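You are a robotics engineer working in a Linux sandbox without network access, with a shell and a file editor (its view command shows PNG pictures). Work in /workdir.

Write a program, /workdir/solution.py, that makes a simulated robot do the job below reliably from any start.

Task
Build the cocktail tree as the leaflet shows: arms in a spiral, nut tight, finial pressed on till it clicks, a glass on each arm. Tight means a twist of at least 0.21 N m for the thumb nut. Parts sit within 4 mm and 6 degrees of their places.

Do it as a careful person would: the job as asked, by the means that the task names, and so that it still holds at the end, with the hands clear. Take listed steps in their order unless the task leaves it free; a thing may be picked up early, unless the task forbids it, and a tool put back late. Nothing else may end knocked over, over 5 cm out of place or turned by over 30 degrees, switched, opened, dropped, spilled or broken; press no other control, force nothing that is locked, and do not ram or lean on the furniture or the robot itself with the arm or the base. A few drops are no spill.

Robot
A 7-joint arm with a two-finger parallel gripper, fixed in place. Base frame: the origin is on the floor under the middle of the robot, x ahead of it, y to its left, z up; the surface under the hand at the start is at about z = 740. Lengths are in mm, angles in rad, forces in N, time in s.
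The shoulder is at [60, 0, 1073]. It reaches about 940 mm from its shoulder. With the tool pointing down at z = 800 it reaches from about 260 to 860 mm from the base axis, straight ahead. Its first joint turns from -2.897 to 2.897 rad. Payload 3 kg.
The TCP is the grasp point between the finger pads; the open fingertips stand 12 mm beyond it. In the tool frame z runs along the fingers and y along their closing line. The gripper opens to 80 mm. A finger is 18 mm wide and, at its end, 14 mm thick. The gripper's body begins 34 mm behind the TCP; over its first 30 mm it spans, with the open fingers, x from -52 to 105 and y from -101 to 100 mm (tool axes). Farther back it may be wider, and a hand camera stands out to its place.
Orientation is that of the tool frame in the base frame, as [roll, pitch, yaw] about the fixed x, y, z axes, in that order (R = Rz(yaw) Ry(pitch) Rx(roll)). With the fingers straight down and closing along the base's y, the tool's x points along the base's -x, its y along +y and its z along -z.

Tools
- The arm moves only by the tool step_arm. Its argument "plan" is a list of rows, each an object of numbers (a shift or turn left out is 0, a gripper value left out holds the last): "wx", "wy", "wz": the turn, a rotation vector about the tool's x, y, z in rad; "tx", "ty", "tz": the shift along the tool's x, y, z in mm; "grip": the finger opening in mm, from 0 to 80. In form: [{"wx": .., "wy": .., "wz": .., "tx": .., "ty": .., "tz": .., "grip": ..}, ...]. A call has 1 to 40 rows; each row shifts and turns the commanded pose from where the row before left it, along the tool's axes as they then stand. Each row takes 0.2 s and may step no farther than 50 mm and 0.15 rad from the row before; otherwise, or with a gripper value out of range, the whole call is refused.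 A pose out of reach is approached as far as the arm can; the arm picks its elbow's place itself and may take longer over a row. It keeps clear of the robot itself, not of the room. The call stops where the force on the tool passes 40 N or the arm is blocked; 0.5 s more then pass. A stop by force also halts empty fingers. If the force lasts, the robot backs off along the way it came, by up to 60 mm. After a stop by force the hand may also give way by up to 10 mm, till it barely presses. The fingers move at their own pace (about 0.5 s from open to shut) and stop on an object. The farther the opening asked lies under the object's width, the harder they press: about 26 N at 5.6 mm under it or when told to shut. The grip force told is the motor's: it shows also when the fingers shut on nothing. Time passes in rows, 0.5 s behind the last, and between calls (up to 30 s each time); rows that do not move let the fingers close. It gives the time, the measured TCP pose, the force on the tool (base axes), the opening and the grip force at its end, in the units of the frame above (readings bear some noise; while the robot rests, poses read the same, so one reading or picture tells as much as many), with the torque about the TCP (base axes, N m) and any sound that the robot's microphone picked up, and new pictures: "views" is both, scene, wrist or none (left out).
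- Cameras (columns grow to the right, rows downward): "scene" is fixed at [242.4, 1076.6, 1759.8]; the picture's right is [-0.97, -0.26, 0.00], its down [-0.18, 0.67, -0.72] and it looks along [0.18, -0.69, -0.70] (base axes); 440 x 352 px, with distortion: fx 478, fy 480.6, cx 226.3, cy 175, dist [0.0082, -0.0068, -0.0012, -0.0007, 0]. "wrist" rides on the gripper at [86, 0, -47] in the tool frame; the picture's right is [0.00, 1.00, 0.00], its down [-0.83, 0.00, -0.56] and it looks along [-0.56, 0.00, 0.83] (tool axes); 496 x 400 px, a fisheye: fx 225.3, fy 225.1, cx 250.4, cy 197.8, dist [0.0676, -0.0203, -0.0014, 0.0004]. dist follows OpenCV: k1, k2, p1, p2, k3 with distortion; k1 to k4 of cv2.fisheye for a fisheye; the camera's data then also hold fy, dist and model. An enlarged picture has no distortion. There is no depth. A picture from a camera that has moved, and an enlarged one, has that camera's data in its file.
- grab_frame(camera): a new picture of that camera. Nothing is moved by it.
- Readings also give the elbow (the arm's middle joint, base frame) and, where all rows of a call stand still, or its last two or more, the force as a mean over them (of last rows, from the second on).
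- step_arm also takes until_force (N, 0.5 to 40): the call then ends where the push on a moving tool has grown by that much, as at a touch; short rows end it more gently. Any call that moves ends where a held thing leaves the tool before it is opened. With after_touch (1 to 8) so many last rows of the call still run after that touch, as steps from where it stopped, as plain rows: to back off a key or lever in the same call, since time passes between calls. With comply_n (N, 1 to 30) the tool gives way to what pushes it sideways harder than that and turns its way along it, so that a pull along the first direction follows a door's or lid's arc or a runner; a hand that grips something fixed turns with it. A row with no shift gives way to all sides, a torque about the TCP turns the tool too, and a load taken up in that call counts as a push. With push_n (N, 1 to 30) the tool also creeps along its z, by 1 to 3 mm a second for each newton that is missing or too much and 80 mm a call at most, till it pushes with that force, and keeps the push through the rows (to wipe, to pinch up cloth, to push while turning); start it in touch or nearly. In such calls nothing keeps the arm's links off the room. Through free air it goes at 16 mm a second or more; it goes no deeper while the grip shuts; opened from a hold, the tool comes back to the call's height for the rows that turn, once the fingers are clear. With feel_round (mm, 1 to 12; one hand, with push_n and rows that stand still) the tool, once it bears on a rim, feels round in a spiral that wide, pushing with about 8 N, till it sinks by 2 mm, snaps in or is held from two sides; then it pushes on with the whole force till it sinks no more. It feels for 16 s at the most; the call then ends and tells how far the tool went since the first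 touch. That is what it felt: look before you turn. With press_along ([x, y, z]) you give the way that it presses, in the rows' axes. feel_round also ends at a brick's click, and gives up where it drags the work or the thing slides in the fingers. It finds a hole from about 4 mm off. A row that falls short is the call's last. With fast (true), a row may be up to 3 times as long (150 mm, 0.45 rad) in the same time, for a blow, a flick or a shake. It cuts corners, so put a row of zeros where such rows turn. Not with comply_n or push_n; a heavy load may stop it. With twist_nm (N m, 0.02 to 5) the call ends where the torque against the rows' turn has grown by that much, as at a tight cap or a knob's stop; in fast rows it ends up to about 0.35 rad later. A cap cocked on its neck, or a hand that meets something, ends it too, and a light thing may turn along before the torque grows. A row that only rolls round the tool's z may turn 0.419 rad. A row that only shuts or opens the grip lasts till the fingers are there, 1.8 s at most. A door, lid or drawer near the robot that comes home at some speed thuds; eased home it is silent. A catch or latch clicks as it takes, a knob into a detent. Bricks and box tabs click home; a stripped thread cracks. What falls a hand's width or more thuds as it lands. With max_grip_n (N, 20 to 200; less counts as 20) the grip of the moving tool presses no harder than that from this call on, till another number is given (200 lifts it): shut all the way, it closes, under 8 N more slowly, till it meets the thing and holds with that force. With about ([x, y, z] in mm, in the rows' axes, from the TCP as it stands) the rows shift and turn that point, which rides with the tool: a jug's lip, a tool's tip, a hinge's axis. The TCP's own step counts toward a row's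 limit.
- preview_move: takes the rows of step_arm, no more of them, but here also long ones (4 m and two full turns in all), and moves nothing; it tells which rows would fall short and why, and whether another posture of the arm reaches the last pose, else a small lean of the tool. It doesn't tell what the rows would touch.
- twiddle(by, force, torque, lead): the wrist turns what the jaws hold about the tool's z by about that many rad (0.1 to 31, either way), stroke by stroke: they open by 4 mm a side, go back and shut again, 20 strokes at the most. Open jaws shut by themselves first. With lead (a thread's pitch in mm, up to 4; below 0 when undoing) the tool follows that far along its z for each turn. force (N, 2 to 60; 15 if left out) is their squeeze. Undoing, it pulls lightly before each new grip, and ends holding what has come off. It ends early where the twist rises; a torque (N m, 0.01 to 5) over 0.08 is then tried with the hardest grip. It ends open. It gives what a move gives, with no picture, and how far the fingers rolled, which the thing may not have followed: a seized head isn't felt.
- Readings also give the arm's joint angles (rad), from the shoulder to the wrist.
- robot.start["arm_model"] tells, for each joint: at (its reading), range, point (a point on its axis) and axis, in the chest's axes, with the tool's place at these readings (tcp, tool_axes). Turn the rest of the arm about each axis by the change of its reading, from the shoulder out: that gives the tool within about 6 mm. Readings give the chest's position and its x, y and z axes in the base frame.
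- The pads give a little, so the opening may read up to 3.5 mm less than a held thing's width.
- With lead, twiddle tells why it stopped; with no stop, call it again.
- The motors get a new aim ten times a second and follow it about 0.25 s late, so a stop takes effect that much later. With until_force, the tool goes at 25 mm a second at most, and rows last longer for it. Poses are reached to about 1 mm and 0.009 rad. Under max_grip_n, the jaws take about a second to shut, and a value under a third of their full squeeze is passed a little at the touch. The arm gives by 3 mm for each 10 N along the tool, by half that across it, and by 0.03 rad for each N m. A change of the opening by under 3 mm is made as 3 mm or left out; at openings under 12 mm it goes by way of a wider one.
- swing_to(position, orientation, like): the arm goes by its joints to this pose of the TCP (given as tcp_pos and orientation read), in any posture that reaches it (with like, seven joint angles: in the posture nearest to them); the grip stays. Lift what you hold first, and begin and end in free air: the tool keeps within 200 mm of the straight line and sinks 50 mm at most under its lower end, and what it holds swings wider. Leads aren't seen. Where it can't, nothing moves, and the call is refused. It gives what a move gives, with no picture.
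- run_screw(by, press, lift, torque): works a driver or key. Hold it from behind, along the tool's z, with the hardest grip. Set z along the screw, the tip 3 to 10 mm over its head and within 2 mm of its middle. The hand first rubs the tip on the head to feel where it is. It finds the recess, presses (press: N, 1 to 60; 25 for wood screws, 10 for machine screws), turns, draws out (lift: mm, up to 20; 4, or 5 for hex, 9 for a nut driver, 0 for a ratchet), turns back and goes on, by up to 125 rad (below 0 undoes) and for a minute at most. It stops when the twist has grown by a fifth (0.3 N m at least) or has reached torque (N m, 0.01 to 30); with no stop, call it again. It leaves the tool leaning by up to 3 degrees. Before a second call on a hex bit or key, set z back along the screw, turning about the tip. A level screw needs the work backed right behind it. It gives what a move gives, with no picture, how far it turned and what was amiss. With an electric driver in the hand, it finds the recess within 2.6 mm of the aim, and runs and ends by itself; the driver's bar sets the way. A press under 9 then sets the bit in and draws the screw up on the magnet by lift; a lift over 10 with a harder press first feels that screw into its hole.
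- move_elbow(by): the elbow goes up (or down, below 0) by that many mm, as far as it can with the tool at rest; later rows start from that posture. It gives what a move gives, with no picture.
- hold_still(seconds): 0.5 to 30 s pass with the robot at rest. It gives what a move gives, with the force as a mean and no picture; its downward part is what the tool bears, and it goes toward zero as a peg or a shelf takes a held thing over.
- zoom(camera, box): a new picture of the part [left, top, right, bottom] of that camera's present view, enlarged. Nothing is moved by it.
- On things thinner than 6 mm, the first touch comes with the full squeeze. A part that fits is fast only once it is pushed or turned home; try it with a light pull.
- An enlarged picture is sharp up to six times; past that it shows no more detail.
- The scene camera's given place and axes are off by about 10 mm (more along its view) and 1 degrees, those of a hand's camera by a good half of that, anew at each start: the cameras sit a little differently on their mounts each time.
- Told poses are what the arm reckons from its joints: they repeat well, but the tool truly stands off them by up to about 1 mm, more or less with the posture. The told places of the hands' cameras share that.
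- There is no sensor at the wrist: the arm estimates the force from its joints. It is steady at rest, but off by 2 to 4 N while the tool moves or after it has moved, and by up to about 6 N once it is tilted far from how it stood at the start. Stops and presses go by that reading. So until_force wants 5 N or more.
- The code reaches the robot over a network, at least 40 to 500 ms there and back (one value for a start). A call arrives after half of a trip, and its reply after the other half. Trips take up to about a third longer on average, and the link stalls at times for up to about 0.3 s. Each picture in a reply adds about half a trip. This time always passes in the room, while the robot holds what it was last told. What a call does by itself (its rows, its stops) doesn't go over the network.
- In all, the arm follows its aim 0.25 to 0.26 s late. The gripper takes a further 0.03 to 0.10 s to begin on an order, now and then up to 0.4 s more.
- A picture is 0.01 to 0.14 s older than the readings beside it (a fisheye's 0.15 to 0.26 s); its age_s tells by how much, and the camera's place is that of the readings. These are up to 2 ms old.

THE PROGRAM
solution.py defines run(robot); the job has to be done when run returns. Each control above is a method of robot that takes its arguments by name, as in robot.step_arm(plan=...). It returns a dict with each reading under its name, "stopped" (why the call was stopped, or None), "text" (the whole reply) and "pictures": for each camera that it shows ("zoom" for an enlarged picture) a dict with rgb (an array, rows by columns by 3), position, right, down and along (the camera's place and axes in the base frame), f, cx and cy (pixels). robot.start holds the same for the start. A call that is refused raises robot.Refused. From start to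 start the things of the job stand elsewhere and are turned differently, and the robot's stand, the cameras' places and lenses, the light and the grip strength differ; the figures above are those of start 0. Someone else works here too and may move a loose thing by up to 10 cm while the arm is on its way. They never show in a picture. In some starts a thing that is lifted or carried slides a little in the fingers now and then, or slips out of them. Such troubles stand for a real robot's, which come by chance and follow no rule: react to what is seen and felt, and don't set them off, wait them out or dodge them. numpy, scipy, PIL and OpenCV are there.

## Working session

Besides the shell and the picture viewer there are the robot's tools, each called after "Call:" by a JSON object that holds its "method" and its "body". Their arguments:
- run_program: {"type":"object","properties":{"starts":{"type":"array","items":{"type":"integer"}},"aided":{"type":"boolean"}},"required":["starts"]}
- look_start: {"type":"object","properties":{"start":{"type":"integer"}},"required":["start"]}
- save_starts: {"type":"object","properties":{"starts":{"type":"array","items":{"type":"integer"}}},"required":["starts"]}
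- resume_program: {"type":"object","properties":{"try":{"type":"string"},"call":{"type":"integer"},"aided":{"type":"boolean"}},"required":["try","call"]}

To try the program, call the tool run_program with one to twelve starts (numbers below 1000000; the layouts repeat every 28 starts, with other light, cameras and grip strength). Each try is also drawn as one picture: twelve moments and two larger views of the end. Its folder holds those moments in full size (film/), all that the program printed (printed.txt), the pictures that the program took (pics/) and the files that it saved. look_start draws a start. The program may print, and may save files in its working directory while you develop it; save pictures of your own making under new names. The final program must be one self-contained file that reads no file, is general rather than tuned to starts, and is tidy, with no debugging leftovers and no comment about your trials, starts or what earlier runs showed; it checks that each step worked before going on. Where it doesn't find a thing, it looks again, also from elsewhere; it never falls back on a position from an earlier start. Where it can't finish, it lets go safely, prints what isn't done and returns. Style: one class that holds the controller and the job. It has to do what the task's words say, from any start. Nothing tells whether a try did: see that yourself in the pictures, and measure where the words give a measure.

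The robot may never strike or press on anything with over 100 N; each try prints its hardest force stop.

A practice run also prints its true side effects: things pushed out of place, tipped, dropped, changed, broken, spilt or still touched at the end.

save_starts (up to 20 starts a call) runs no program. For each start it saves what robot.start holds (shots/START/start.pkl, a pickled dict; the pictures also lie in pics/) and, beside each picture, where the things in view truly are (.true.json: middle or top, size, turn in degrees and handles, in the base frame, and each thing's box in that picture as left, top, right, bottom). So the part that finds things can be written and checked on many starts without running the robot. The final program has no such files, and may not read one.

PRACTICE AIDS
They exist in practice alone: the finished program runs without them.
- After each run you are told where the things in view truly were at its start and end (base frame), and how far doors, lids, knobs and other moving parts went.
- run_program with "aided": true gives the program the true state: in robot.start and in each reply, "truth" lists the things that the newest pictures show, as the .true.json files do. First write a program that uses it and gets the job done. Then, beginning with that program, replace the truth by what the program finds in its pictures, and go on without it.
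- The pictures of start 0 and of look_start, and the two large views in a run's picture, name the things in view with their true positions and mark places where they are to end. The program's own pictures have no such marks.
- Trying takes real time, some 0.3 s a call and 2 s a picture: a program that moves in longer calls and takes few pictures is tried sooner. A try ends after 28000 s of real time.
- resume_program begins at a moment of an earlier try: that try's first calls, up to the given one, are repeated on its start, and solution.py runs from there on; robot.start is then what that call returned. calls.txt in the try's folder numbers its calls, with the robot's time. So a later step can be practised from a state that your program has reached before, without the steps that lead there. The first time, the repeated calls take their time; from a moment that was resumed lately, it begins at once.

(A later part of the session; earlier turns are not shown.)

```bash
cd /workdir; cat src/b_fit.py
```

```text
# ---------------------------------------------------------------- outlines
# An outline gives the edges of a part that an eye sees, as rows of a point and
# the edge's direction there. All is in the part's frame: z up from its foot.

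def ring(radius, z, x=0.0, count=48):
    angle = np.arange(count) * 2 * PI / count
    return np.hstack([radius * heading(angle) + [x, 0, z], heading(angle + PI / 2)])


def line(a, b, count):
    a, b = np.array(a, float), np.array(b, float)
    points = a + (b - a) * ((np.arange(count) + 0.5) / count)[:, None]
    return np.hstack([points, np.tile((b - a) / np.linalg.norm(b - a), (count, 1))])


def polygon(radius, z, sides, first, count):
    corners = radius * heading(first + np.arange(sides + 1) * 2 * PI / sides) + z * UP
    return np.vstack([line(a, b, count) for a, b in zip(corners, corners[1:])])


def facing(edges, eye):
    """For the points of a ring or polygon, whether the wall there faces the eye."""
    return np.sum(np.cross(edges[:, 3:], UP) * (eye - edges[:, :3]), axis=1) > 0


def flanks(profile, eye, count, x=0.0):
    """The two side silhouettes of a turned shape, given as (radius, z) pairs."""
    eye = eye - [x, 0, 0]
    edges = [np.zeros((0, 6))]
    for (r0, z0), (r1, z1) in zip(profile, profile[1:]):
        cosine = (r0 + (r1 - r0) / (z1 - z0) * (eye[2] - z0)) / max(np.hypot(eye[0], eye[1]), 1e-6)
        if abs(cosine) < 0.95:
            for side in (-1, 1):
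                out = heading(bearing(eye) + side * np.arccos(cosine))
                edges.append(line(r0 * out + [x, 0, z0], r1 * out + [x, 0, z1], count))
    return np.vstack(edges)


def drum(radius, height, eye, x=0.0, count=40):
    """The outer edges, a little rounded, of an upright cylinder that is seen from above."""
    bottom = ring(radius, 0.25, x, count)
    return np.vstack([ring(radius, height - 0.25, x, count), bottom[facing(bottom, eye)],
                      flanks([(radius, 0), (radius, height)], eye, 4, x)])


def foot_outline(eye):
    rim = ring(FOOT_RADIUS, FOOT_EDGE, count=90)
    return rim[~facing(rim, eye)]


def stud_outline(eye, bare=22.0):
    shoulder = ring(STUD_RADIUS, STUD_TOP - 2.5, count=24)
    steep = eye[2] - STUD_TOP > 2.5 * np.hypot(eye[0], eye[1])
    return np.vstack([ring(STUD_RADIUS - 1, STUD_TOP, count=20), shoulder[~facing(shoulder, eye) & steep],
                      flanks([(STUD_RADIUS, STUD_TOP - bare), (STUD_RADIUS, STUD_TOP - 2.5)], eye, 12)])


def hexagon_outline(eye):
    edges = polygon(POLE_FLATS / np.sqrt(3), HEX_TOP, 6, PI / 6, 8)
    stud = np.linspace(STUD_FOOT, STUD_TOP - 2.5, 15)[:, None, None] * UP
    sight = eye - edges[:, :3]
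    crossing = edges[:, :3] + sight * ((stud[..., 2] - HEX_TOP) / sight[:, 2])[..., None]
    return edges[(apart(crossing, stud) > STUD_RADIUS + 0.15).all(0)]


def arm_outline(eye):
    ends = np.vstack([drum(HUB_RADIUS, ARM_HEIGHT, eye, count=28), drum(CUP_RADIUS, ARM_HEIGHT, eye, ARM_SPAN, 52)])
    at_bar = (np.abs(ends[:, 1]) < BAR_HALF + 1) & (ends[:, 0] > 0) & (ends[:, 0] < ARM_SPAN)
    bar = [(-BAR_HALF, ARM_HEIGHT), (BAR_HALF, ARM_HEIGHT)] + [(np.sign(eye[1]) * BAR_HALF, 0)] * int(abs(eye[1]) > 20)
    return np.vstack([ends[~at_bar], ring(CUP_BORE, ARM_HEIGHT - 0.25, ARM_SPAN, 36),
                      polygon(HUB_FLATS / np.sqrt(3), ARM_HEIGHT, 6, PI / 6, 4),
                      *[line((HUB_RADIUS + 1, y, z), (ARM_SPAN - CUP_RADIUS - 1, y, z), 10) for y, z in bar]])


def cup_outline(eye):
    return np.vstack([drum(CUP_RADIUS, ARM_HEIGHT, eye), ring(CUP_BORE, ARM_HEIGHT - 0.25)])


def spacer_outline(eye):
    return np.vstack([drum(SPACER_RADIUS, SPACER_HEIGHT, eye), ring(SPACER_BORE, SPACER_HEIGHT - 0.3, count=20)])


def nut_outline(eye):
    top, bottom = (polygon(NUT_RADIUS, z, 12, 0.0, 4) for z in (NUT_HEIGHT, NUT_BOSS))
    return np.vstack([top, bottom[facing(bottom, eye)], ring(NUT_BORE, NUT_HEIGHT, count=20)])


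def glass_outline(eye):
    profile = [(GLASS_BASE, 0), (GLASS_RADIUS, GLASS_HEIGHT)]
    base = ring(*profile[0], count=30)
    band = [ring(GLASS_BASE + (GLASS_RADIUS - GLASS_BASE) * z / GLASS_HEIGHT, z) for z in (BAND_LOW, BAND_HIGH)]
    return np.vstack([ring(GLASS_RADIUS, GLASS_HEIGHT - 0.5), *[edge[facing(edge, eye)] for edge in (base, *band)],
                      flanks(profile, eye, 10)])


def ball_outline(eye):
    near = BALL_RADIUS / np.linalg.norm(eye)
    across = np.linalg.svd(eye[None])[2][1:]
    circle = ring(BALL_RADIUS * np.sqrt(1 - near ** 2), 0)
    return np.hstack([circle[:, :2] @ across + eye * near ** 2, circle[:, 3:5] @ across])


def finial_outline(eye):
    """The finial's frame has its origin in the ball's middle, and the neck below it."""
    ball = ball_outline(eye)
    end = ring(NECK_RADIUS, -NECK_END, count=32)
    neck = np.vstack([end[facing(end, eye) | (eye[2] < -NECK_END)],
                      flanks([(NECK_RADIUS, -NECK_END), (NECK_RADIUS, -NECK_TOP)], eye, 7)])
    sight = neck[:, :3] - eye
    length = np.linalg.norm(sight, axis=1)
    hidden = (np.linalg.norm(np.cross(sight, eye), axis=1) < (BALL_RADIUS + 0.3) * length) & (length > np.linalg.norm(eye))
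    return np.vstack([ball[ball[:, 2] > 2 - NECK_TOP], neck[~hidden]])


OUTLINES = {"arm": arm_outline, "spacer": spacer_outline, "nut": nut_outline,
            "finial": finial_outline, "glass": glass_outline}


# ------------------------------------------------------------ edge fitting

def posed(origin, axes, change):
    """A pose shifted along and turned about its own axes by six numbers, or by rows of six."""
    change = np.asarray(change, float)
    return origin + change[..., :3] @ axes.T, axes @ turn(change[..., 3:])


def mounted(view, mount):
    """The view with the camera off its told place by the six numbers of mount."""
    eye, axes = posed(*view.told, mount)
    return Record(**{**vars(view), "eye": eye, "axes": axes})


def seen_edges(view, outline, origin, axes):
    edges = outline((view.eye - origin) @ axes)
    return edges[~behind_hand(view, origin + edges[:, :3] @ axes.T, 0.0)]


def edge_pixels(view, edges, origin, axes):
    """Pixels and normals in the picture of edges at a pose, or at a stack of poses."""
    axes = np.swapaxes(axes, -1, -2)
    points = origin[..., None, :] + edges[:, :3] @ axes
    pixels = project(view, points)
    along = project(view, points + 0.1 * edges[:, 3:] @ axes) - pixels
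    along /= np.linalg.norm(along, axis=-1, keepdims=True) + 1e-9
    return pixels, along[..., ::-1] * [1, -1]


def pixels_per_mm(view, point):
    return np.linalg.norm(np.diff(project(view, np.array([point, point + view.axes[:, 0]])), axis=0))


def edge_scores(view, edges, origins, axes, blur):
    """How well the edges lie on contrast at each of many poses, from 0 to 1."""
    sigma = max(1.0, blur * pixels_per_mm(view, origins[0] + axes[0] @ edges[:, :3].mean(0)))
    tone = cv2.GaussianBlur(view.tone, (0, 0), sigma)
    pixels, normals = edge_pixels(view, edges, origins, axes)
    steps = [sample(cv2.Sobel(tone, cv2.CV_32F, *order) * (sigma / 3), pixels) for order in ((1, 0), (0, 1))]
    across = np.linalg.norm(steps[0] * normals[..., :1] + steps[1] * normals[..., 1:], axis=-1)
    along = np.linalg.norm(steps[0] * normals[..., 1:] - steps[1] * normals[..., :1], axis=-1)
    return np.nan_to_num((across - along).clip(0) / (across + 0.8)).mean(-1)


def nearest_contrast(view, pixels, normals, reach):
    """Along each normal, the offset in pixels and the strength of the likeliest edge."""
    steps = np.arange(-np.ceil(reach) - 2, np.ceil(reach) + 3)
    tone = sample(view.tone, pixels[:, None] + steps[:, None] * normals[:, None])
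    slope = np.nan_to_num(np.linalg.norm(tone[:, 2:] - tone[:, :-2], axis=-1))
    left, middle, right = slope[:, :-2], slope[:, 1:-1], slope[:, 2:]
    merit = np.sqrt(middle) * ((middle >= left) & (middle > right)) * np.exp(-0.5 * (steps[2:-2] / reach) ** 2)
    rows, best = np.arange(len(pixels)), merit.argmax(1)
    left, middle, right = left[rows, best], middle[rows, best], right[rows, best]
    shift = 0.5 * (right - left) / np.maximum(2 * middle - left - right, 1e-6)
    return steps[2:-2][best] + shift.clip(-0.5, 0.5), middle * (merit[rows, best] > 0)


def fit_edges(scene, start, spread, reaches):
    """Fits numbers so that outlines lie on edges in pictures.

    scene(numbers) lists (view, outline, origin, axes). The numbers are expected within
    spread of 0, and edges are sought within each of the reaches in turn. Gives the
    numbers and, for each item of the scene, the share of its outline that was found.
    """
    numbers, spread = np.array(start, float), np.array(spread, float)
    for reach in reaches:
        items = scene(numbers)
        nudged = [scene(numbers + 1e-3 * row) for row in np.diag(spread)]
        slopes, misses, weights, scales = [], [], [], []
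        for i, (view, outline, origin, axes) in enumerate(items):
            edges = seen_edges(view, outline, origin, axes)
            if len(edges) < 4:
                return numbers, np.zeros(len(items))
            scale = pixels_per_mm(view, origin + axes @ edges[:, :3].mean(0))
            pixels, normals = edge_pixels(view, edges, origin, axes)
            offset, strength = nearest_contrast(view, pixels, normals, max(reach * scale, 2.0))
            moved = [project(n[i][0], n[i][2] + edges[:, :3] @ n[i][3].T) - pixels for n in nudged]
            slopes.append(np.column_stack([np.sum(m * normals, axis=1) for m in moved]) * 1e3 / scale)
            misses.append(offset / scale)
            weights.append(strength ** 2 / (strength ** 2 + 0.09))
            scales.append(np.full(len(edges), max(reach / 3, 0.6 / scale)))
        bounds = np.cumsum([len(m) for m in misses])[:-1]
        slopes, misses, weights, scales = map(np.concatenate, (slopes, misses, weights, scales))
        step = np.zeros(len(numbers))
        for width in (3, 2, 1, 1):
            weight = weights / (1 + ((misses - slopes @ step) / (width * scales)) ** 2) / (3 * scales) ** 2
            normal = slopes.T @ (slopes * weight[:, None]) + np.eye(len(numbers))
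            step = np.linalg.solve(normal, slopes.T @ (weight * misses) - numbers / spread)
        numbers = numbers + step * spread
    found = weights * (np.abs(misses - slopes @ step) < 2 * scales)
    return numbers, np.array([part.mean() for part in np.split(found, bounds)])


def locate(views, outline, origin, axes, ranges, step=1.0, lever=25.0):
    """Finds a part near a pose: a grid search, then a fit.

    ranges tells how far the part may be shifted along and turned about its own axes; those
    below a step are only fitted. Gives its origin, its axes and the share of edges found.
    """
    ranges = np.array(ranges, float)
    counts = np.floor(ranges / np.repeat([step, step / lever], 3)).astype(int)
    grid = np.stack(np.meshgrid(*[np.linspace(-r, r, 2 * n + 1) if n else [0.0]
                                  for r, n in zip(ranges, counts)], indexing="ij"), axis=-1).reshape(-1, 6)
    scores = np.zeros(len(grid))
    for view in views:
        edges = seen_edges(view, outline, origin, axes)
        if len(edges) < 4:
            return Record(origin=origin, axes=axes, share=0.0)
        scores += edge_scores(view, edges, *posed(origin, axes, grid), 0.5 * step)
    fits = []
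    for _ in range(3):
        start = grid[scores.argmax()]
        change, shares = fit_edges(lambda c: [(v, outline, *posed(origin, axes, c)) for v in views], start,
                                   np.maximum(ranges, 1e-5), [1.2 * step, 0.8 * step, 0.6, 0.45, 0.45])
        fits.append((shares.mean(), change))
        scores[np.abs((grid - start) * np.repeat([1, lever], 3)).max(1) < 1.6 * step] = -1
        if scores.max() <= 0:
            break
    share, change = max(fits, key=lambda fit: fit[0])
    origin, axes = posed(origin, axes, change)
    return Record(origin=origin, axes=axes, share=share)


def lying_finial(angle):
    """The axes of a finial that lies with its neck towards an angle."""
    return turn(angle * UP) @ turn([0, FINIAL_REST - PI / 2, 0])


def frame_of(part):
    """The origin and axes of a part's outline."""
    if part.kind == "finial":
        return part.place + BALL_RADIUS * UP, lying_finial(part.angle)
    return part.place, turn(part.angle * UP)


def locate_part(view, part):
    """Fits the outline of a loose part near its known place; gives its place, angle and share."""
    origin, axes = frame_of(part)
    if part.kind == "finial":
        ball = locate([view], ball_outline, origin, LEVEL, [12, 12, 0.5, 0, 0, 0], 1.5)
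        fit = max((locate([view], finial_outline, ball.origin, lying_finial(angle), [0.3, 0.9, 0.9, 0.3, 0.04, 0], lever=18)
                   for angle in ALL_ROUND[::2]), key=lambda fit: fit.share)
        return at_height(fit.origin, TABLE), bearing(-fit.axes[:, 2]), fit.share
    spin, lever = {"arm": (0.12, 60), "nut": (0.27, 15)}.get(part.kind, (0, 25))
    fit = locate([view], OUTLINES[part.kind], origin, axes, [10, 10, 0.5, 0, 0, spin], 1.6, lever)
    return at_height(fit.origin, TABLE), bearing(fit.axes[:, 0]), fit.share


def fit_mount(views, foot):
    """The camera's offset on its mount and the foot's place, from pictures of the bare foot.

    Also gives how many of the pictures agree with both.
    """
    sightings = []
    for view in views:
        rim = locate([view], foot_outline, foot, LEVEL, [28, 28, 16, 0, 0, 0], 4.0)
        if rim.share > 0.5:
            stud = locate([view], stud_outline, rim.origin, LEVEL, [5, 5, 3, 0, 0, 0])
            points = np.array([rim.origin + FOOT_EDGE * UP, stud.origin + STUD_TOP * UP])
            sightings.append((view, (points - view.eye) @ view.axes))

    def misses(numbers):
        place, rows = at_height(numbers[6:], TABLE), []
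        for view, (rim, stud) in sightings:
            eye, axes = posed(*view.told, numbers[:6])
            to_stud = np.cross(axes @ stud, place + STUD_TOP * UP - eye) / np.linalg.norm(stud)
            rows.append(np.r_[eye + axes @ rim - place - FOOT_EDGE * UP, 1.5 * to_stud] / 0.7)
        return np.reshape(rows, (-1, 6))

    spread = np.repeat([10.0, 0.01], 3)
    numbers = least_squares(lambda n: np.r_[misses(n).ravel(), n[:6] / spread], np.r_[np.zeros(6), foot[:2]],
                            loss="soft_l1", x_scale=np.r_[spread, 10, 10]).x
    return numbers[:6], at_height(numbers[6:], TABLE), int(np.sum(np.abs(misses(numbers)).max(1, initial=0) < 3))
```

```bash
cd /workdir; cat src/c_map.py src/d_room.py
```

```text
# ------------------------------------------------------- the table from above

def plan_view(view, tint, z, cell=2.0, steepest=1.0):
    """Lays a picture onto the level plane at z; tints are told against the table's."""
    extent = (view.eye[2] - z) * np.tan(steepest)
    ticks = np.arange(-extent, extent, cell)
    points = np.stack(np.broadcast_arrays(view.eye[0] + ticks[:, None], view.eye[1] + ticks, z), axis=-1)
    pixels = project(view, points)
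    colour = tints(sample(view.rgb, pixels)) - tint
    seen = (np.isfinite(colour[..., 0]) & ~behind_hand(view, points) & (apart(points, view.eye) < extent)
            & (np.linalg.norm(pixels - view.centre, axis=-1) < 1.08 * view.focus[0]))
    red, blue, light = np.where(seen[..., None], colour, 0).transpose(2, 0, 1).astype(np.float32)
    green = seen & (np.abs(red) < 0.12) & (np.abs(blue) < 0.13) & (light > -1.3)
    smooth = [cv2.blur(a.astype(np.float32), (int(70 / cell),) * 2) for a in (light * green, green)]
    light = light - (smooth[0] + 0.01 * np.sum(light * green) / (1 + green.sum())) / (smooth[1] + 0.01)
    return Record(points=points, cell=cell, seen=seen, red=red, blue=blue, light=light, green=green,
                  bare=green & (light > -0.4))


def ring_mean(plan, layer, inner, outer):
    """The mean of a layer over the seen cells of a ring about each cell."""
    ticks = np.arange(-int(outer / plan.cell), int(outer / plan.cell) + 1) * plan.cell
    radius = np.hypot(ticks[:, None], ticks)
    kernel = ((radius >= inner) & (radius <= outer)).astype(np.float32)
    kernel /= kernel.sum()
    total, seen = (cv2.filter2D(a.astype(np.float32), -1, kernel, borderType=cv2.BORDER_CONSTANT)
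                   for a in (layer * plan.seen, plan.seen))
    return total / np.maximum(seen, 0.7)


def layer_at(plan, layer, points):
    cells = np.round((points - plan.points[0, 0])[..., :2] / plan.cell).astype(int).clip(0, len(layer) - 1)
    return layer[cells[..., 0], cells[..., 1]]


def all_round(plan, layer, inner, outer, place):
    """The mean of a layer over the worse half of the twelve sectors of a ring."""
    spokes = heading(np.arange(48) * PI / 24)[:, None] * np.linspace(inner, outer, 5)[:, None]
    return np.sort(layer_at(plan, layer, place + spokes).reshape(12, -1).mean(1))[:6].mean()


def spot_rings(plan, rings, spacing):
    """Places, with a score from 0 to 1, where each (layer, inner, outer) ring is filled."""
    score = np.prod([ring_mean(plan, *band) for band in rings], axis=0)
    score = cv2.GaussianBlur(score, (0, 0), 1.0)
    tops = np.argwhere((score > 0.25) & (score == ndimage.maximum_filter(score, int(spacing / plan.cell))))
    places = [plan.points[i, j] for i, j in tops]
    found = [(at_height(p, TABLE), np.prod([all_round(plan, *band, p) for band in rings])) for p in places]
    return sorted(found, key=lambda item: -item[1])


def spot_foot(view, tint):
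    """Where a dark disc as large as the tree's foot shows on the table, or None."""
    plan = plan_view(view, tint, TABLE + FOOT_EDGE, 3.0, 1.05)
    dark = (plan.light < -0.15) & (plan.red > 0.1) & (plan.red < 0.6) & (plan.blue > 0.08)
    found = spot_rings(plan, [(dark, 0, 40), (dark, 45, 60), (plan.green, 72, 85)], 100)
    return found[0][0] if found and found[0][1] > 0.05 else None


def spot_arms(plan):
    """The hubs, angles and scores of the arms that lie in a plan view."""
    brass = plan.seen & (plan.red > 0.12) & ((plan.red - plan.blue > 0.2) | (plan.light > 0.2))
    other = plan.seen & ~brass
    angles = np.radians(np.arange(0, 360, 2.0))
    shapes = [(brass, line((30, 0, 0), (72, 0, 0), 12)), (brass, ring(10.5, 0, count=12)),
              (other, np.vstack([line((22, y, 0), (56, y, 0), 8) for y in (-17, 17)])),
              (other, ring(25, 0, count=12)[2:-1])]
    found = []
    for cup, score in spot_rings(plan, [(brass, 0, 19), (other, 34, 40)], 40):
        for layer, shape in shapes:
            points = cup + (shape[:, :3] - [ARM_SPAN, 0, 0]) @ turn(-angles[:, None] * UP)
            score = score * layer_at(plan, layer, points).mean(1)
        score = ndimage.gaussian_filter1d(score, 1.0, mode="wrap")
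        angle = angles[score.argmax()]
        found.append((cup - ARM_SPAN * heading(angle), score.max(), angle))
    return found


def columns_of(part):
    """Upright cylinders that hold a part, as rows of x, y, radius and top."""
    if part.kind != "arm":
        radius, height = BULK[part.kind]
        return np.array([[*part.place[:2], radius, part.place[2] + height]])
    steps = ((0, HUB_RADIUS), (20, 6), (30, 6), (40, 6), (50, 6), (60, 6), (ARM_SPAN, CUP_RADIUS))
    return np.array([[*(part.place + along * heading(part.angle))[:2], radius, part.place[2] + ARM_HEIGHT]
                     for along, radius in steps])


def screened(eye, point, columns, slack):
    """Whether one of the columns holds a point or stands between it and the eye."""
    sight = point + np.linspace(0, 1, 120)[:, None, None] * (eye - point)
    return bool(np.any((apart(sight, columns) < columns[:, 2] + slack) & (sight[..., 2] < columns[:, 3] + slack)))


def overlap(a, b):
    a, b = columns_of(a), columns_of(b)
    return bool(np.any(apart(a[:, None], b) < 0.85 * (a[:, None, 2] + b[:, 2])))


def spot_parts(view, tint, tree, known):
    """The known loose parts, brought up to date by a wide picture; tree holds the tree's columns."""
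    low = plan_view(view, tint, TABLE + 8)
    high = plan_view(view, tint, TABLE + GLASS_HEIGHT - 4)
    grey = (low.red > 0.1) & (low.red < 0.55) & (low.blue > 0.06) & (low.light > -0.6)
    orange = (low.red > 0.45) & (low.red + 0.45 * low.blue > 0.32)
    marked = (high.light < -0.17) | (high.red > 0.15)
    candidates = {
        "arm": spot_arms(low),
        "finial": spot_rings(low, [(orange, 0, 8), (orange, 8, 13), (orange, 0, 13), (low.green, 30, 37)], 40),
        "glass": spot_rings(high, [(marked, 19, 22.5), (~marked, 0, 12), (high.green, 30, 38)], 40),
        "nut": spot_rings(low, [(grey, 6, 12), (low.green, 23, 29)], 26),
        "spacer": spot_rings(low, [(low.light < -0.4, 3, 10), (low.green & (low.light > -0.5), 22, 28)], 20)}
    fresh, columns = [], tree
    for kind, found in candidates.items():
        for place, score, *angle in found:
            part = Record(kind=kind, place=place, angle=sum(angle), score=score, slant=apart(place, view.eye), exact=False)
            if score > LEAST_SCORE and not screened(view.eye, place + (BULK[kind][1] - 5) * UP, columns, 6.0):
                fresh.append(part)
                columns = np.vstack([columns, columns_of(part)])

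    parts = list(fresh)
    for old in known:
        plan, radii = (high, [17, 21, 25]) if old.kind == "glass" else (low, [5, 8, 11])
        rims = old.place + heading(ALL_ROUND)[:, None] * np.array(radii)[:, None]
        gone = layer_at(plan, plan.green & (plan.light > -0.17), rims).mean() > 0.9
        twin = next((new for new in fresh if new.kind == old.kind and overlap(new, old)), None)
        if twin is None:
            parts += [] if gone else [old]
        elif (apart(columns_of(twin)[-1], columns_of(old)[-1]) < 10
              and old.score - old.slant / 800 > twin.score - twin.slant / 800):
            vars(twin).update(vars(old))
    kept = []
    for part in sorted(parts, key=lambda p: -p.score - 0.3 * (p.kind in ("arm", "finial"))):
        if not any(overlap(part, other) for other in kept):
            kept.append(part)
    return kept


def chart_room(views, tint, foot):
    """The table's frame and edges, the walls beside it and the leaflet on it.

    The frame has its origin at the foot, its x away from the robot and its y to the left.
    """
    plans = [plan_view(view, tint, TABLE, 4.0, 1.08) for view in views]
    for plan in plans:
        labels, _ = ndimage.label(ndimage.binary_opening(plan.green, iterations=3))
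        plan.green = labels == np.bincount(labels[labels > 0], minlength=2)[1:].argmax() + 1
    top = np.vstack([plan.points[plan.green][:, :2] for plan in plans]).astype(np.float32)
    ahead = bearing(foot - SHOULDER)
    axes = turn((ahead + wrap(np.radians(cv2.minAreaRect(top)[2]) - ahead, PI / 2)) * UP)
    places, green, warmth = (np.concatenate(layers) for layers in zip(*[
        ((p.points[p.seen] - foot) @ axes, p.green[p.seen], (p.red - p.blue)[p.seen]) for p in plans]))
    low, high = np.percentile(places[green, :2], [0.1, 99.9], axis=0)

    walls = []
    for axis, side in ((0, 1), (1, 1), (1, -1)):
        edge = high[axis] if side > 0 else -low[axis]
        along = places[:, 1 - axis]
        beyond = (np.abs(side * places[:, axis] - edge - 90) < 50) & (along > low[1 - axis]) & (along < high[1 - axis])
        if beyond.sum() < 200 or np.median(warmth[beyond]) < WOOD_WARMTH:
            walls.append((side * LEVEL[axis], edge))

    cell = 6.0
    cells = np.round((places[green, :2] - low) / cell).astype(int)
    covered = np.ones(np.round((high - low) / cell).astype(int) + 1, bool)
    covered[tuple(cells[((cells >= 0) & (cells < covered.shape)).all(1)].T)] = False
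    covered[:int((FOOT_RADIUS + 30 - low[0]) / cell)] = False
    labels, _ = ndimage.label(ndimage.binary_opening(covered, np.ones((12, 25))))
    behind = labels[:, int((-150 - low[1]) / cell):int((150 - low[1]) / cell)]
    leaflet = None
    if behind.any():
        spread = np.argwhere(labels == np.bincount(behind[behind > 0]).argmax()) * cell + low
        front = spread[spread[:, 0] < spread[:, 0].min() + 60]
        leaflet = (front[:, 0].min() - cell, front[:, 1].min() - cell, front[:, 1].max() + cell)
    return Record(origin=foot, axes=axes, low=low, high=high, walls=walls, leaflet=leaflet)


# --------------------------------------------------------------- clearance
# A body is a cloud of balls in the tool frame, as rows of x, y, z and radius.

def block(low, high, pitch=14.0):
    ticks = [np.linspace(a, b, int(np.ceil(abs(b - a) / pitch)) + 1) for a, b in zip(low, high)]
    points = np.stack(np.meshgrid(*ticks), axis=-1).reshape(-1, 3)
    on_edge = np.sum((points == low) | (points == high), axis=1) >= 2
    points = points[on_edge | (points[:, 2] == high[2])]
    return np.column_stack([points, np.zeros(len(points))])


HAND = np.vstack([block((-22, -101, -70), (22, 101, -34)), block((-32, -101, -105), (32, 101, -75), 30),
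                  block((-52, -17, -85), (-28, 17, -48)), block((65, -18, -65), (105, 18, -34)),
                  [[35, 0, -55, 10], [50, 0, -52, 10], [0, 0, -130, 46], [0, 0, -165, 46], [0, 0, -215, 50],
                   [0, 0, -250, 48], [-44, -44, -133, 30]]])
# Along the forearm from the wrist, to its left, and radius.
FOREARM_BALLS = np.array([[0, -15, 52], [0, 40, 52], [0, 88, 52], [60, 75, 42], [120, 60, 42], [190, 10, 55], [270, 0, 60]])


def fingers(opening):
    half = opening / 2
    return np.array([[x, side * (half + out), z, 0] for x in (-9, 0, 9) for side in (-1, 1)
                     for out, z in ((0, 12), (14, 12), (16, -4), (27, -20))])


def forearm(position, axes, swivel):
    """Balls round the wrist and forearm with the elbow swung aside by an angle, and the wrist's span."""
    tool = axes[:, 2]
    flange = position - WRIST_BACK * tool
    elbow = SHOULDER + 300 * UP
    for _ in range(3):
        inward = unit(elbow - flange - tool * (tool @ (elbow - flange)))
        wrist = flange + WRIST_ASIDE * inward
        span = np.linalg.norm(wrist - SHOULDER)
        out, left = (wrist - SHOULDER) / span, heading(bearing(wrist - SHOULDER) + PI / 2)
        cosine = np.clip((span ** 2 + UPPER_ARM ** 2 - FOREARM ** 2) / (2 * span * UPPER_ARM), -1, 1)
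        raised = np.cos(swivel) * np.cross(out, left) + np.sin(swivel) * left
        elbow = SHOULDER + UPPER_ARM * (cosine * out + np.sqrt(1 - cosine ** 2) * raised)
    frame = np.array([unit(elbow - wrist), np.cross(tool, inward)])
    return np.column_stack([wrist + FOREARM_BALLS[:, :2] @ frame, FOREARM_BALLS[:, 2]]), span


def placed(balls, position, axes):
    return np.column_stack([position + balls[:, :3] @ axes.T, balls[:, 3]])


def room_gaps(room, balls):
    """How far each ball is from the walls and the leaflet."""
    local = (balls[:, :3] - room.origin) @ room.axes
    gaps = np.full(len(balls), 1000.0)
    for normal, edge in room.walls:
        gaps = np.minimum(gaps, edge - local @ normal)
    if room.leaflet is not None:
        front, right, left = room.leaflet
        gaps = np.minimum(gaps, np.max([(front - local[:, 0]) * np.cos(LEAFLET_LEAN) + local[:, 2] * np.sin(LEAFLET_LEAN),
                                        right - local[:, 1], local[:, 1] - left, local[:, 2] - LEAFLET_TOP], axis=0))
    return gaps - balls[:, 3]


def column_gaps(columns, balls):
    """How far each ball is from the nearest of the columns."""
    aside = apart(balls[:, None], columns) - columns[:, 2]
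    above = balls[:, None, 2] - columns[:, 3]
    gaps = np.where((aside > 0) & (above > 0), np.hypot(aside, above), np.maximum(aside, above))
    return gaps.min(1) - balls[:, 3]


def clear_lift(columns, balls, margin=22.0):
    """How far the balls must rise to pass over the columns, and over a glass anywhere."""
    near = apart(balls[:, None], columns) < columns[:, 2] + balls[:, None, 3] + margin
    tops = np.where(near, columns[:, 3], 0).max(1).clip(TABLE + GLASS_HEIGHT)
    return np.max(tops + margin + balls[:, 3] - balls[:, 2])


def fingertip_height(tilt):
    """The TCP's height above a surface that the fingertips just clear."""
    return 1.5 + 12 * np.cos(tilt) + 9 * abs(np.sin(tilt))


def grip_place(part, yaw, tilt):
    """Where the TCP goes to take a part from the table."""
    height = max(GRIPS[part.kind].height, fingertip_height(tilt))
    if part.kind == "arm":
        return part.place + ARM_GRIP * heading(part.angle) + height * UP
    above = max(0.0, height - BULK[part.kind][1] + 5)
    return part.place - above * np.tan(tilt) * heading(yaw) + height * UP


def hook_place(arm, yaw, tilt):
    """Where the TCP goes for the shut fingertips to stand in an arm's cup."""
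    cup = arm.place + ARM_SPAN * heading(arm.angle)
    return cup - 12 * np.sin(tilt) * heading(yaw) + (3.5 + fingertip_height(tilt)) * UP
```

```bash
cd /workdir; sed -n 1,420p src/e_ctl.py
```

```text
class CocktailTree:
    """The controller and the job. A setback raises RuntimeError, and the step is tried anew."""

    def __init__(self, robot):
        self.robot = robot
        self.reply = robot.start
        self.lens = robot.start["pictures"]["wrist"]
        self.tint = table_tint(self.lens["rgb"])
        self.mount = np.zeros(6)
        self.foot = self.room = None
        self.first_angle = 0.0
        self.parts, self.doubted, self.built = [], [], []
        self.held = None
        joints = self.reply["joint angles"]
        self.yaw = joints[0] + joints[2] - joints[6]
        self.adopt_pose()

    # ---------------------------------------------------------------- motion

    @property
    def tcp(self):
        return np.array(self.reply["tcp_pos"], float)

    @property
    def gap(self):
        return self.reply["finger_gap"]

    def call(self, control, **arguments):
        self.reply = getattr(self.robot, control)(**arguments)
        return self.reply

    def adopt_pose(self):
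        """Takes the measured pose for the commanded one, as the arm does after a stop."""
        self.aim, self.axes = self.tcp, read_axes(self.reply)
        self.yaw += wrap(bearing(self.axes[:, 1]) - PI / 2 - self.yaw)
        self.tilt = np.arctan2(self.axes[:, 2] @ heading(self.yaw), -self.axes[2, 2])

    def rows_through(self, poses, step):
        """Rows that lead through (position, yaw, tilt) poses; the aim goes to the last."""
        rows = []
        for pose in poses:
            start = np.r_[self.aim, self.yaw, self.tilt]
            way = np.r_[pose] - start
            count = int(max(1, np.ceil(np.linalg.norm(way[:3]) / step), np.ceil(np.hypot(*way[3:]) / 0.13)))
            for i in range(1, count + 1):
                *position, self.yaw, self.tilt = start + way * i / count
                axes = hand_axes(self.yaw, self.tilt)
                shift = (position - self.aim) @ self.axes
                spin = Rotation.from_matrix(self.axes.T @ axes).as_rotvec()
                rows.append(dict(zip(("tx", "ty", "tz", "wx", "wy", "wz"), map(float, (*shift, *spin)))))
                self.aim, self.axes = np.array(position), axes
        return rows

    def follow(self, poses, step=45.0, grip=None, **options):
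        """Moves through the poses and tells whether the hand got to the last."""
        rows = self.rows_through(poses, step)
        if grip is not None:
            rows[0]["grip"] = float(grip)
        for first in range(0, len(rows), 40):
            reply = self.call("step_arm", plan=rows[first:first + 40], **options)
            if reply["stopped"] or "out of reach" in reply["text"]:
                self.adopt_pose()
                return False
        return True

    def move(self, position, yaw=None, tilt=None, **options):
        return self.follow([(position, self.yaw if yaw is None else yaw, self.tilt if tilt is None else tilt)], **options)

    def rise(self, height, **options):
        return self.move(self.aim + height * UP, **options)

    def lower_to(self, z, force=8.0):
        """Goes straight down to a height; tells whether it got there without a touch."""
        return self.move(at_height(self.aim, z), step=5.0, until_force=force)

        self.call("step_arm", plan=[{"grip": float(opening)}])

    def body_at(self, position, yaw, tilt, opening, swivel=0.3, load=None):
        """The balls of the hand, its load and the forearm at a pose, and the reach to spare."""
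        axes = hand_axes(yaw, tilt)
        limbs, spans = zip(*[forearm(position, axes, angle) for angle in (0, -swivel, swivel)])
        carried = [HAND, fingers(opening)] + ([] if load is None else [load.balls])
        reach = min(STRETCHED - spans[0], apart(position - WRIST_BACK * axes[:, 2], SHOULDER) - FOLDED)
        return np.vstack([placed(np.vstack(carried), position, axes), *limbs]), reach

    def clearance(self, position, yaw, tilt, opening, columns):
        """How far the robot at a pose is from the columns, the room and the ends of its reach."""
        balls, reach = self.body_at(position, yaw, tilt, opening)
        twist = abs(yaw - bearing(position - SHOULDER) - PI / 4)
        return min(column_gaps(columns, balls).min(), room_gaps(self.room, balls).min() - 6, reach,
                   12 + 30 * max(0.0, 2.9 - twist))

    def travel(self, position, yaw, tilt, grip=None):
        """Goes to a pose in an arc about the robot, away from the walls and over all that stands in the way."""
        self.raise_elbow()
        columns = self.obstacles()
        opening = max(self.gap, grip or 0)
        ends = np.array([[apart(p, SHOULDER), bearing(p - SHOULDER), p[2], *angles]
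                         for p, *angles in ((self.aim, self.yaw, self.tilt), (position, yaw, tilt))])
        count = int(np.ceil(max(apart(self.aim, position) / 36, np.linalg.norm(np.diff(ends[:, 3:], axis=0)) / 0.125, 1)))
        poses = []
        for i, (radius, azimuth, z, *angles) in enumerate(np.linspace(*ends, count + 1)):
            point = at_height(SHOULDER + radius * heading(azimuth), z)
            for _ in range(30):
                balls, reach = self.body_at(point, *angles, opening, 0.6, self.held)
                if i in (0, count) or (room_gaps(self.room, balls).min() > 25 and reach > 0):
                    break
                inward = at_height(SHOULDER + 400 * heading(bearing(self.foot - SHOULDER)), z) - point
                point = point + 8 * unit(inward)
            poses.append((point + max(0.0, clear_lift(columns, balls)) * UP, *angles))
        heights = ndimage.maximum_filter1d([pose[0][2] for pose in poses], 3)
        poses = [(at_height(point, z), *angles) for (point, *angles), z in zip(poses, heights)]
        arrived = self.follow(poses + [(position, yaw, tilt)], grip=grip)
        self.check_hold()
        if not arrived:
            raise RuntimeError("the arm was stopped on its way")
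        self.raise_elbow()

    def raise_elbow(self):
        """Brings the elbow back over the line to the hand if it has wandered aside."""
        if abs((self.reply["elbow"] - SHOULDER) @ heading(bearing(self.aim - SHOULDER) + PI / 2)) > 120:
            self.call("move_elbow", by=200)
            self.adopt_pose()
        if np.linalg.norm(self.aim - self.tcp) > 2.0:
            self.adopt_pose()

    def square_shoulder(self):
        """Undoes a twist of the upper arm, high above the table."""
        if abs(self.reply["joint angles"][2]) < 0.8:
            return
        azimuth = bearing(self.aim - SHOULDER)
        radius = np.clip(apart(self.aim, SHOULDER), 420, 520)
        self.travel(at_height(SHOULDER + radius * heading(azimuth), TABLE + 310),
                    np.clip(self.yaw, azimuth - 1.5, azimuth + 3.0), 0.0)
        joints = self.reply["joint angles"]
        like = [azimuth, 0.0, 0.0, joints[3], 0.0, joints[5], azimuth - self.yaw]
        try:
            self.call("swing_to", position=self.reply["tcp_pos"], orientation=self.reply["orientation"],
                      like=[float(angle) for angle in like])
        except self.robot.Refused:
            return
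        self.adopt_pose()

    # ---------------------------------------------------------------- seeing

    def view_of(self, picture):
        told = np.array(picture["position"], float), picture_axes(picture)
        tool = told[1] @ CAMERA_AXES.T
        rgb = picture["rgb"].astype(np.float32)
        view = Record(told=told, tool=tool, tcp=told[0] - tool @ CAMERA_PLACE, gap=self.gap, rgb=rgb,
                      tone=cv2.GaussianBlur(np.sqrt(rgb), (0, 0), 0.8),
                      focus=np.array([picture["f"], picture.get("fy", picture["f"])]),
                      centre=np.array([picture["cx"], picture["cy"]]),
                      dist=picture["dist"] if picture.get("model") == "fisheye" else None)
        return mounted(view, self.mount)

    def look(self):
        return self.view_of(self.robot.grab_frame(camera="wrist")["pictures"]["wrist"])

    def look_closely(self, *balls):
        """An enlarged picture that holds the balls, each a centre and a radius."""
        tool = read_axes(self.reply)
        lens = self.view_of(self.lens)
        lens.eye, lens.axes = posed(self.tcp + tool @ CAMERA_PLACE, tool @ CAMERA_AXES, self.mount)
        rim = np.vstack([lens.axes.T[:2], -lens.axes.T[:2]])
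        pixels = project(lens, np.vstack([centre + radius * rim for centre, radius in balls]))
        size = np.array(lens.rgb.shape[1::-1])
        middle = (pixels.min(0) + pixels.max(0)) / 2
        half = np.clip(np.ptp(pixels, axis=0) / 2, 38, 150)
        middle = np.clip(middle, half, size - half)
        box = [int(edge) for edge in (*(middle - half), *(middle + half))]
        return self.view_of(self.robot.zoom(camera="wrist", box=box)["pictures"]["zoom"])

    def look_at_part(self, kind, origin, axes, slack):
        """An enlarged picture of a part at a pose, with some room about it."""
        radius, height = BULK[kind]
        if kind == "arm":
            return self.look_closely((origin + axes @ [0, 0, 6], HUB_RADIUS + slack),
                                     (origin + axes @ [ARM_SPAN, 0, 6], CUP_RADIUS + slack))
        middle = origin + (kind != "finial") * height / 2 * axes[:, 2]
        return self.look_closely((middle, np.hypot(radius, height / 2) + slack))

    def bring_camera(self, point, back, z, yaw, tilt):
        """Takes the camera to a level distance behind a point, with the TCP at a height."""
        self.travel(at_height(point - back * heading(yaw) - hand_axes(yaw, tilt) @ CAMERA_PLACE, z), yaw, tilt)

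    def take_stock(self):
        view = self.look()
        self.parts = spot_parts(view, self.tint, self.tree(self.built), self.parts)
        return view

    # -------------------------------------------------- the tree and the table

    def seat(self, kind, tier):
        """Where a part belongs on the tree."""
        angle = self.first_angle + tier * 2 * PI / TIERS
        place = self.foot + (COLLAR_TOP + tier * (ARM_HEIGHT + SPACER_HEIGHT)) * UP
        shift = {"arm": 0 * UP, "spacer": ARM_HEIGHT * UP, "nut": ARM_HEIGHT * UP, "finial": (ARM_HEIGHT + NUT_HEIGHT) * UP,
                 "glass": ARM_SPAN * heading(angle) + CUP_FLOOR * UP}[kind]
        return Record(kind=kind, place=place + shift, angle=angle)

    def tree(self, steps):
        """The columns of the tree with these steps done."""
        x, y, _ = self.foot
        return np.vstack([[x, y, FOOT_RADIUS, TABLE + FOOT_EDGE + 6], [x, y, HUB_RADIUS, TABLE + STUD_TOP],
                          *[columns_of(self.seat(*step)) for step in steps]])

    def obstacles(self, besides=None):
        return np.vstack([self.tree(self.built), *[columns_of(part) for part in self.parts if part is not besides]])

    def find_foot(self):
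        """Spots the tree's foot, from further places if need be."""
        foot = spot_foot(self.view_of(self.lens), self.tint)
        self.move(at_height(self.aim, max(self.aim[2], TABLE + 310)))
        for azimuth in (0.0, 0.4, -0.4, 0.0):
            if foot is None:
                self.move(at_height(SHOULDER + 400 * heading(azimuth), TABLE + 340), azimuth, -0.2)
                foot = spot_foot(self.look(), self.tint)
        if foot is None:
            raise RuntimeError("the tree's foot is not in sight")
        self.foot = foot
        self.room = Record(origin=foot, axes=turn(bearing(foot - SHOULDER) * UP), low=[-200, -320], high=[200, 320],
                           walls=[], leaflet=None)
        self.square_shoulder()

    def calibrate(self):
        """Finds how the camera sits on its mount, and the foot's exact place, from all round the foot."""
        azimuth = bearing(self.foot - SHOULDER)
        views = []
        for spin, back, height in ((-1.7, 95, 270), (0, 12, 260), (0, 130, 320), (1.7, 95, 270), (2.6, 10, 260)):
            self.bring_camera(self.foot, back, TABLE + height, azimuth + spin, 0.0)
            views.append(self.look_closely((self.foot + 8 * UP, 90), (self.foot + 190 * UP, 30)))
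        mount, foot, agreeing = fit_mount(views, self.foot)
        if agreeing < 4:
            self.foot = foot if agreeing > 1 else self.foot
            raise RuntimeError("the pictures of the foot do not agree")
        self.mount, self.foot = mount, foot

    def read_hexagon(self):
        """Lets the first arm point along that flat of the pole which best faces the robot."""
        home = bearing(SHOULDER - self.foot)
        self.bring_camera(self.foot, 0, TABLE + STUD_TOP + 70, self.yaw, -0.2)
        view = self.look_closely((self.foot + HEX_TOP * UP, 15))
        stud = locate([view], stud_outline, self.foot, LEVEL, [4, 4, 0.2, 0, 0, 0], 0.7)
        fit = locate([view], hexagon_outline, stud.origin, LEVEL, [0.3, 0.3, 0, 0, 0, 0.55], 0.5, 7)
        if fit.share < 0.35:
            self.bring_camera(self.foot, 0, self.aim[2], workable(self.yaw + 1.2, self.foot), -0.2)
            raise RuntimeError("the pole's flats are not to be seen")
        self.first_angle = home + wrap(bearing(fit.axes[:, 0]) - home, PI / 3)

    def look_out(self, along, across, facing):
        """Takes stock from high above a place that is given in the table's frame."""
        point = self.room.origin + self.room.axes @ [along, np.clip(across, self.room.low[1] + 180, self.room.high[1] - 180), 0]
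        point = SHOULDER + min(apart(point, SHOULDER), 680) * heading(bearing(point - SHOULDER))
        self.travel(at_height(point, TABLE + 310), bearing(self.room.axes[:, 0]) + facing, -0.3, grip=80)
        return self.take_stock()

    def survey(self):
        """Charts the room and lists the loose parts."""
        views = []
        for lookout in LOOKOUTS:
            views.append(self.look_out(*lookout))
            if len(views) > 1:
                self.room = chart_room(views, self.tint, self.foot)
            counted = all(len(self.loose(kind)) >= sum(step[0] == kind for step in STEPS) for kind in GRIPS)
            if len(views) >= 4 and counted:
                break

    def loose(self, kind):
        """The loose parts of a kind, nearest the tree first; doubtful ones come last."""
        def doubts(part):
            return sum(other.kind == kind and apart(other.place, part.place) < 15 for other in self.doubted)

        parts = [part for part in self.parts if part.kind == kind and doubts(part) < 2]
        return sorted(parts, key=lambda part: apart(columns_of(part), self.foot).min() + 1000 * doubts(part))

    def search(self, kind):
        for lookout in LOOKOUTS:
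            if not self.loose(kind):
                self.look_out(*lookout)
        if not self.loose(kind):
            self.doubted = []
            raise RuntimeError(f"no {kind} is in sight")

    # ---------------------------------------------------------- taking parts

    def best_grasp(self, part, columns, spare=False):
        """The clearest grasp that lets a part go on the tree, or else one that serves to shift it."""
        grip, grasps = GRIPS[part.kind], []
        yaws, tilts = grip.yaws, SPARE_TILTS if spare else grip.tilts
        if part.kind == "finial" and not part.exact:
            yaws, tilts = ALL_ROUND, SPARE_TILTS
        elif spare:
            yaws = {"arm": ALL_ROUND, "finial": [0, PI]}.get(part.kind, yaws)
        hook = spare and part.kind == "arm"
        opening = 0 if hook else grip.opening
        for tilt in tilts:
            for yaw in workable(part.angle + np.array(yaws), part.place):
                position = hook_place(part, yaw, tilt) if hook else grip_place(part, yaw, tilt)
                clearance = self.clearance(position, yaw, tilt, opening, columns)
                merit = min(clearance, 22) - 20 * abs(tilt - tilts[0]) - 1.5 * abs(yaw - self.yaw)
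                grasps.append(Record(position=position, yaw=yaw, tilt=tilt, opening=opening, clearance=clearance,
                                     spare=spare, merit=merit + 100 * min(clearance - LEAST_CLEARANCE, 0)))
        best = max(grasps, key=lambda grasp: grasp.merit)
        if spare or best.clearance >= LEAST_CLEARANCE:
            return best
        return max(best, self.best_grasp(part, columns, True), key=lambda grasp: grasp.clearance)

    def choose(self, kind):
        """The next part of a kind: the nearest that can be taken as it lies, if there is one."""
        self.search(kind)
        for part in self.loose(kind):
            grasp = self.best_grasp(part, self.obstacles(part))
            if not grasp.spare and grasp.clearance >= LEAST_CLEARANCE:
                return part
        return max(self.loose(kind), key=lambda part: min(self.best_grasp(part, self.obstacles(part)).clearance, 15))

    def reach_for(self, part):
        """Brings the hand over a part, looking on the way; gives the part as it now lies, and its grasp."""
        self.square_shoulder()
        grasp = self.best_grasp(part, self.obstacles(part))
        if grasp.clearance < 0:
            self.doubted.append(part)
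            raise RuntimeError(f"the hand has no room to take the {part.kind}")
        self.travel(at_height(grasp.position, TABLE + 175), grasp.yaw, grasp.tilt, grip=grasp.opening)
        self.take_stock()
        near = [other for other in self.parts if other.kind == part.kind and apart(other.place, part.place) < 125]
        if not near:
            raise RuntimeError(f"the {part.kind} is no longer there")
        part = min(near, key=lambda other: apart(other.place, part.place))
        grasp = self.best_grasp(part, self.obstacles(part))
        for _ in range(3):
            if grasp.clearance < 0:
                break
            self.travel(grasp.position + 65 * UP, grasp.yaw, grasp.tilt, grip=grasp.opening)
            place, angle, share = locate_part(self.look_at_part(part.kind, *frame_of(part), 14), part)
            if share < LEAST_SHARE:
                self.doubted.append(part)
                raise RuntimeError(f"the {part.kind} is not where it seemed")
            vars(part).update(place=place, angle=angle, score=1.0, slant=0.0, exact=True)
            grasp = self.best_grasp(part, self.obstacles(part))
            if grasp.clearance >= 0 and np.hypot(grasp.yaw - self.yaw, grasp.tilt - self.tilt) < 0.35:
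                return part, grasp
        raise RuntimeError(f"the hand has no room to take the {part.kind}")

    def descend(self, grasp):
        self.move(grasp.position + 45 * UP, grasp.yaw, grasp.tilt, grip=grasp.opening)
        self.lower_to(grasp.position[2] + 4)
        if self.aim[2] > grasp.position[2] + 4.5 or not self.move(self.aim + grasp.position - self.tcp, until_force=10):
            raise RuntimeError("the fingers met something on their way down")

    def grab(self, part, grasp):
        self.descend(grasp)
        self.set_grip(0)
        if abs(self.gap - GRIPS[part.kind].width) > 4:
            self.set_grip(grasp.opening)
            raise RuntimeError(f"the fingers missed the {part.kind}")
        tool = read_axes(self.reply)
        origin, axes = frame_of(part)
        rims = np.vstack([ring(radius, TABLE, count=10)[:, :3] + [x, y, 0] for x, y, radius, _ in columns_of(part)])
        self.held = Record(kind=part.kind, angle=part.angle - self.yaw, width=self.gap, grasp=grasp,
                           origin=(origin - self.tcp) @ tool * [1, 0, 1], axes=tool.T @ axes,
                           balls=np.column_stack([(rims - self.tcp) @ tool, np.zeros(len(rims))]))
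        self.parts = [other for other in self.parts if other is not part]

    def check_hold(self):
        if self.held is not None and self.gap < self.held.width - min(5.0, self.held.width / 2):
            kind, self.held = self.held.kind, None
            raise RuntimeError(f"the {kind} slipped out of the fingers")

    def release(self, opening):
        self.set_grip(opening)
        self.held = None

    def open_spots(self, near):
        """Places on the table where the hand has room to work, the best first."""
        room = self.room
        grid = np.mgrid[room.low[0] + 70:room.high[0] - 140:25, room.low[1] + 140:room.high[1] - 140:25, :1]
        spots = room.origin + grid.reshape(3, -1).T @ room.axes.T
        spots = spots[(np.abs(apart(spots, SHOULDER) - 520) < 170) & (apart(spots, self.foot) > 240)]
        balls = np.column_stack([spots, np.zeros(len(spots))])
        free = np.minimum(column_gaps(self.obstacles(), balls), room_gaps(room, balls) - 40)
        return spots[np.argsort(0.1 * apart(spots, near) - free.clip(None, 130))]

    def put_down(self):
        """Sets the held part on an open spot, turned so that it is easy to take."""
        held, columns = self.held, self.obstacles()
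        options = []
        for spot in self.open_spots(self.aim)[:60]:
            part = Record(kind=held.kind, place=spot, score=0.9, slant=100.0, exact=True,
                          angle=bearing(spot - SHOULDER) + PI * (held.kind == "arm"))
            yaw = workable(part.angle - held.angle, spot)
            if held.kind not in ("arm", "finial"):
                yaw = bearing(spot - SHOULDER)
            position = grip_place(part, yaw, held.grasp.tilt)
            later = self.best_grasp(part, np.vstack([columns, self.tree(STEPS)]))
            clearance = min(self.clearance(position, yaw, held.grasp.tilt, held.grasp.opening, columns),
                            later.clearance - 12 * later.spare)
            options.append((clearance, part, position, yaw))
            if clearance > 18:
                break
        _, part, position, yaw = max(options, key=lambda option: option[0])
        self.travel(position + 40 * UP, yaw, held.grasp.tilt)
        self.lower_to(position[2], 6.0)
        self.release(held.grasp.opening)
        self.rise(70)
        self.parts.append(part)

    def drag(self, arm, grasp):
        """Hooks the shut fingers into an arm's cup and draws it towards an open spot."""
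        self.parts = [other for other in self.parts if other is not arm]
        columns, cup = self.obstacles(), arm.place + ARM_SPAN * heading(arm.angle)
        options = []
        for spot in self.open_spots(cup)[:60]:
            shift = (spot - cup) * min(1.0, 170 / apart(spot, cup))
            track = np.array([[*point, 30.0] for point in np.linspace(cup, cup + shift, 10)])
            clearance = min(column_gaps(columns, track).min(), 20,
                            *[self.clearance(grasp.position + part * shift, grasp.yaw, grasp.tilt, 0, columns)
                              for part in (0.3, 0.65, 1.0)])
```

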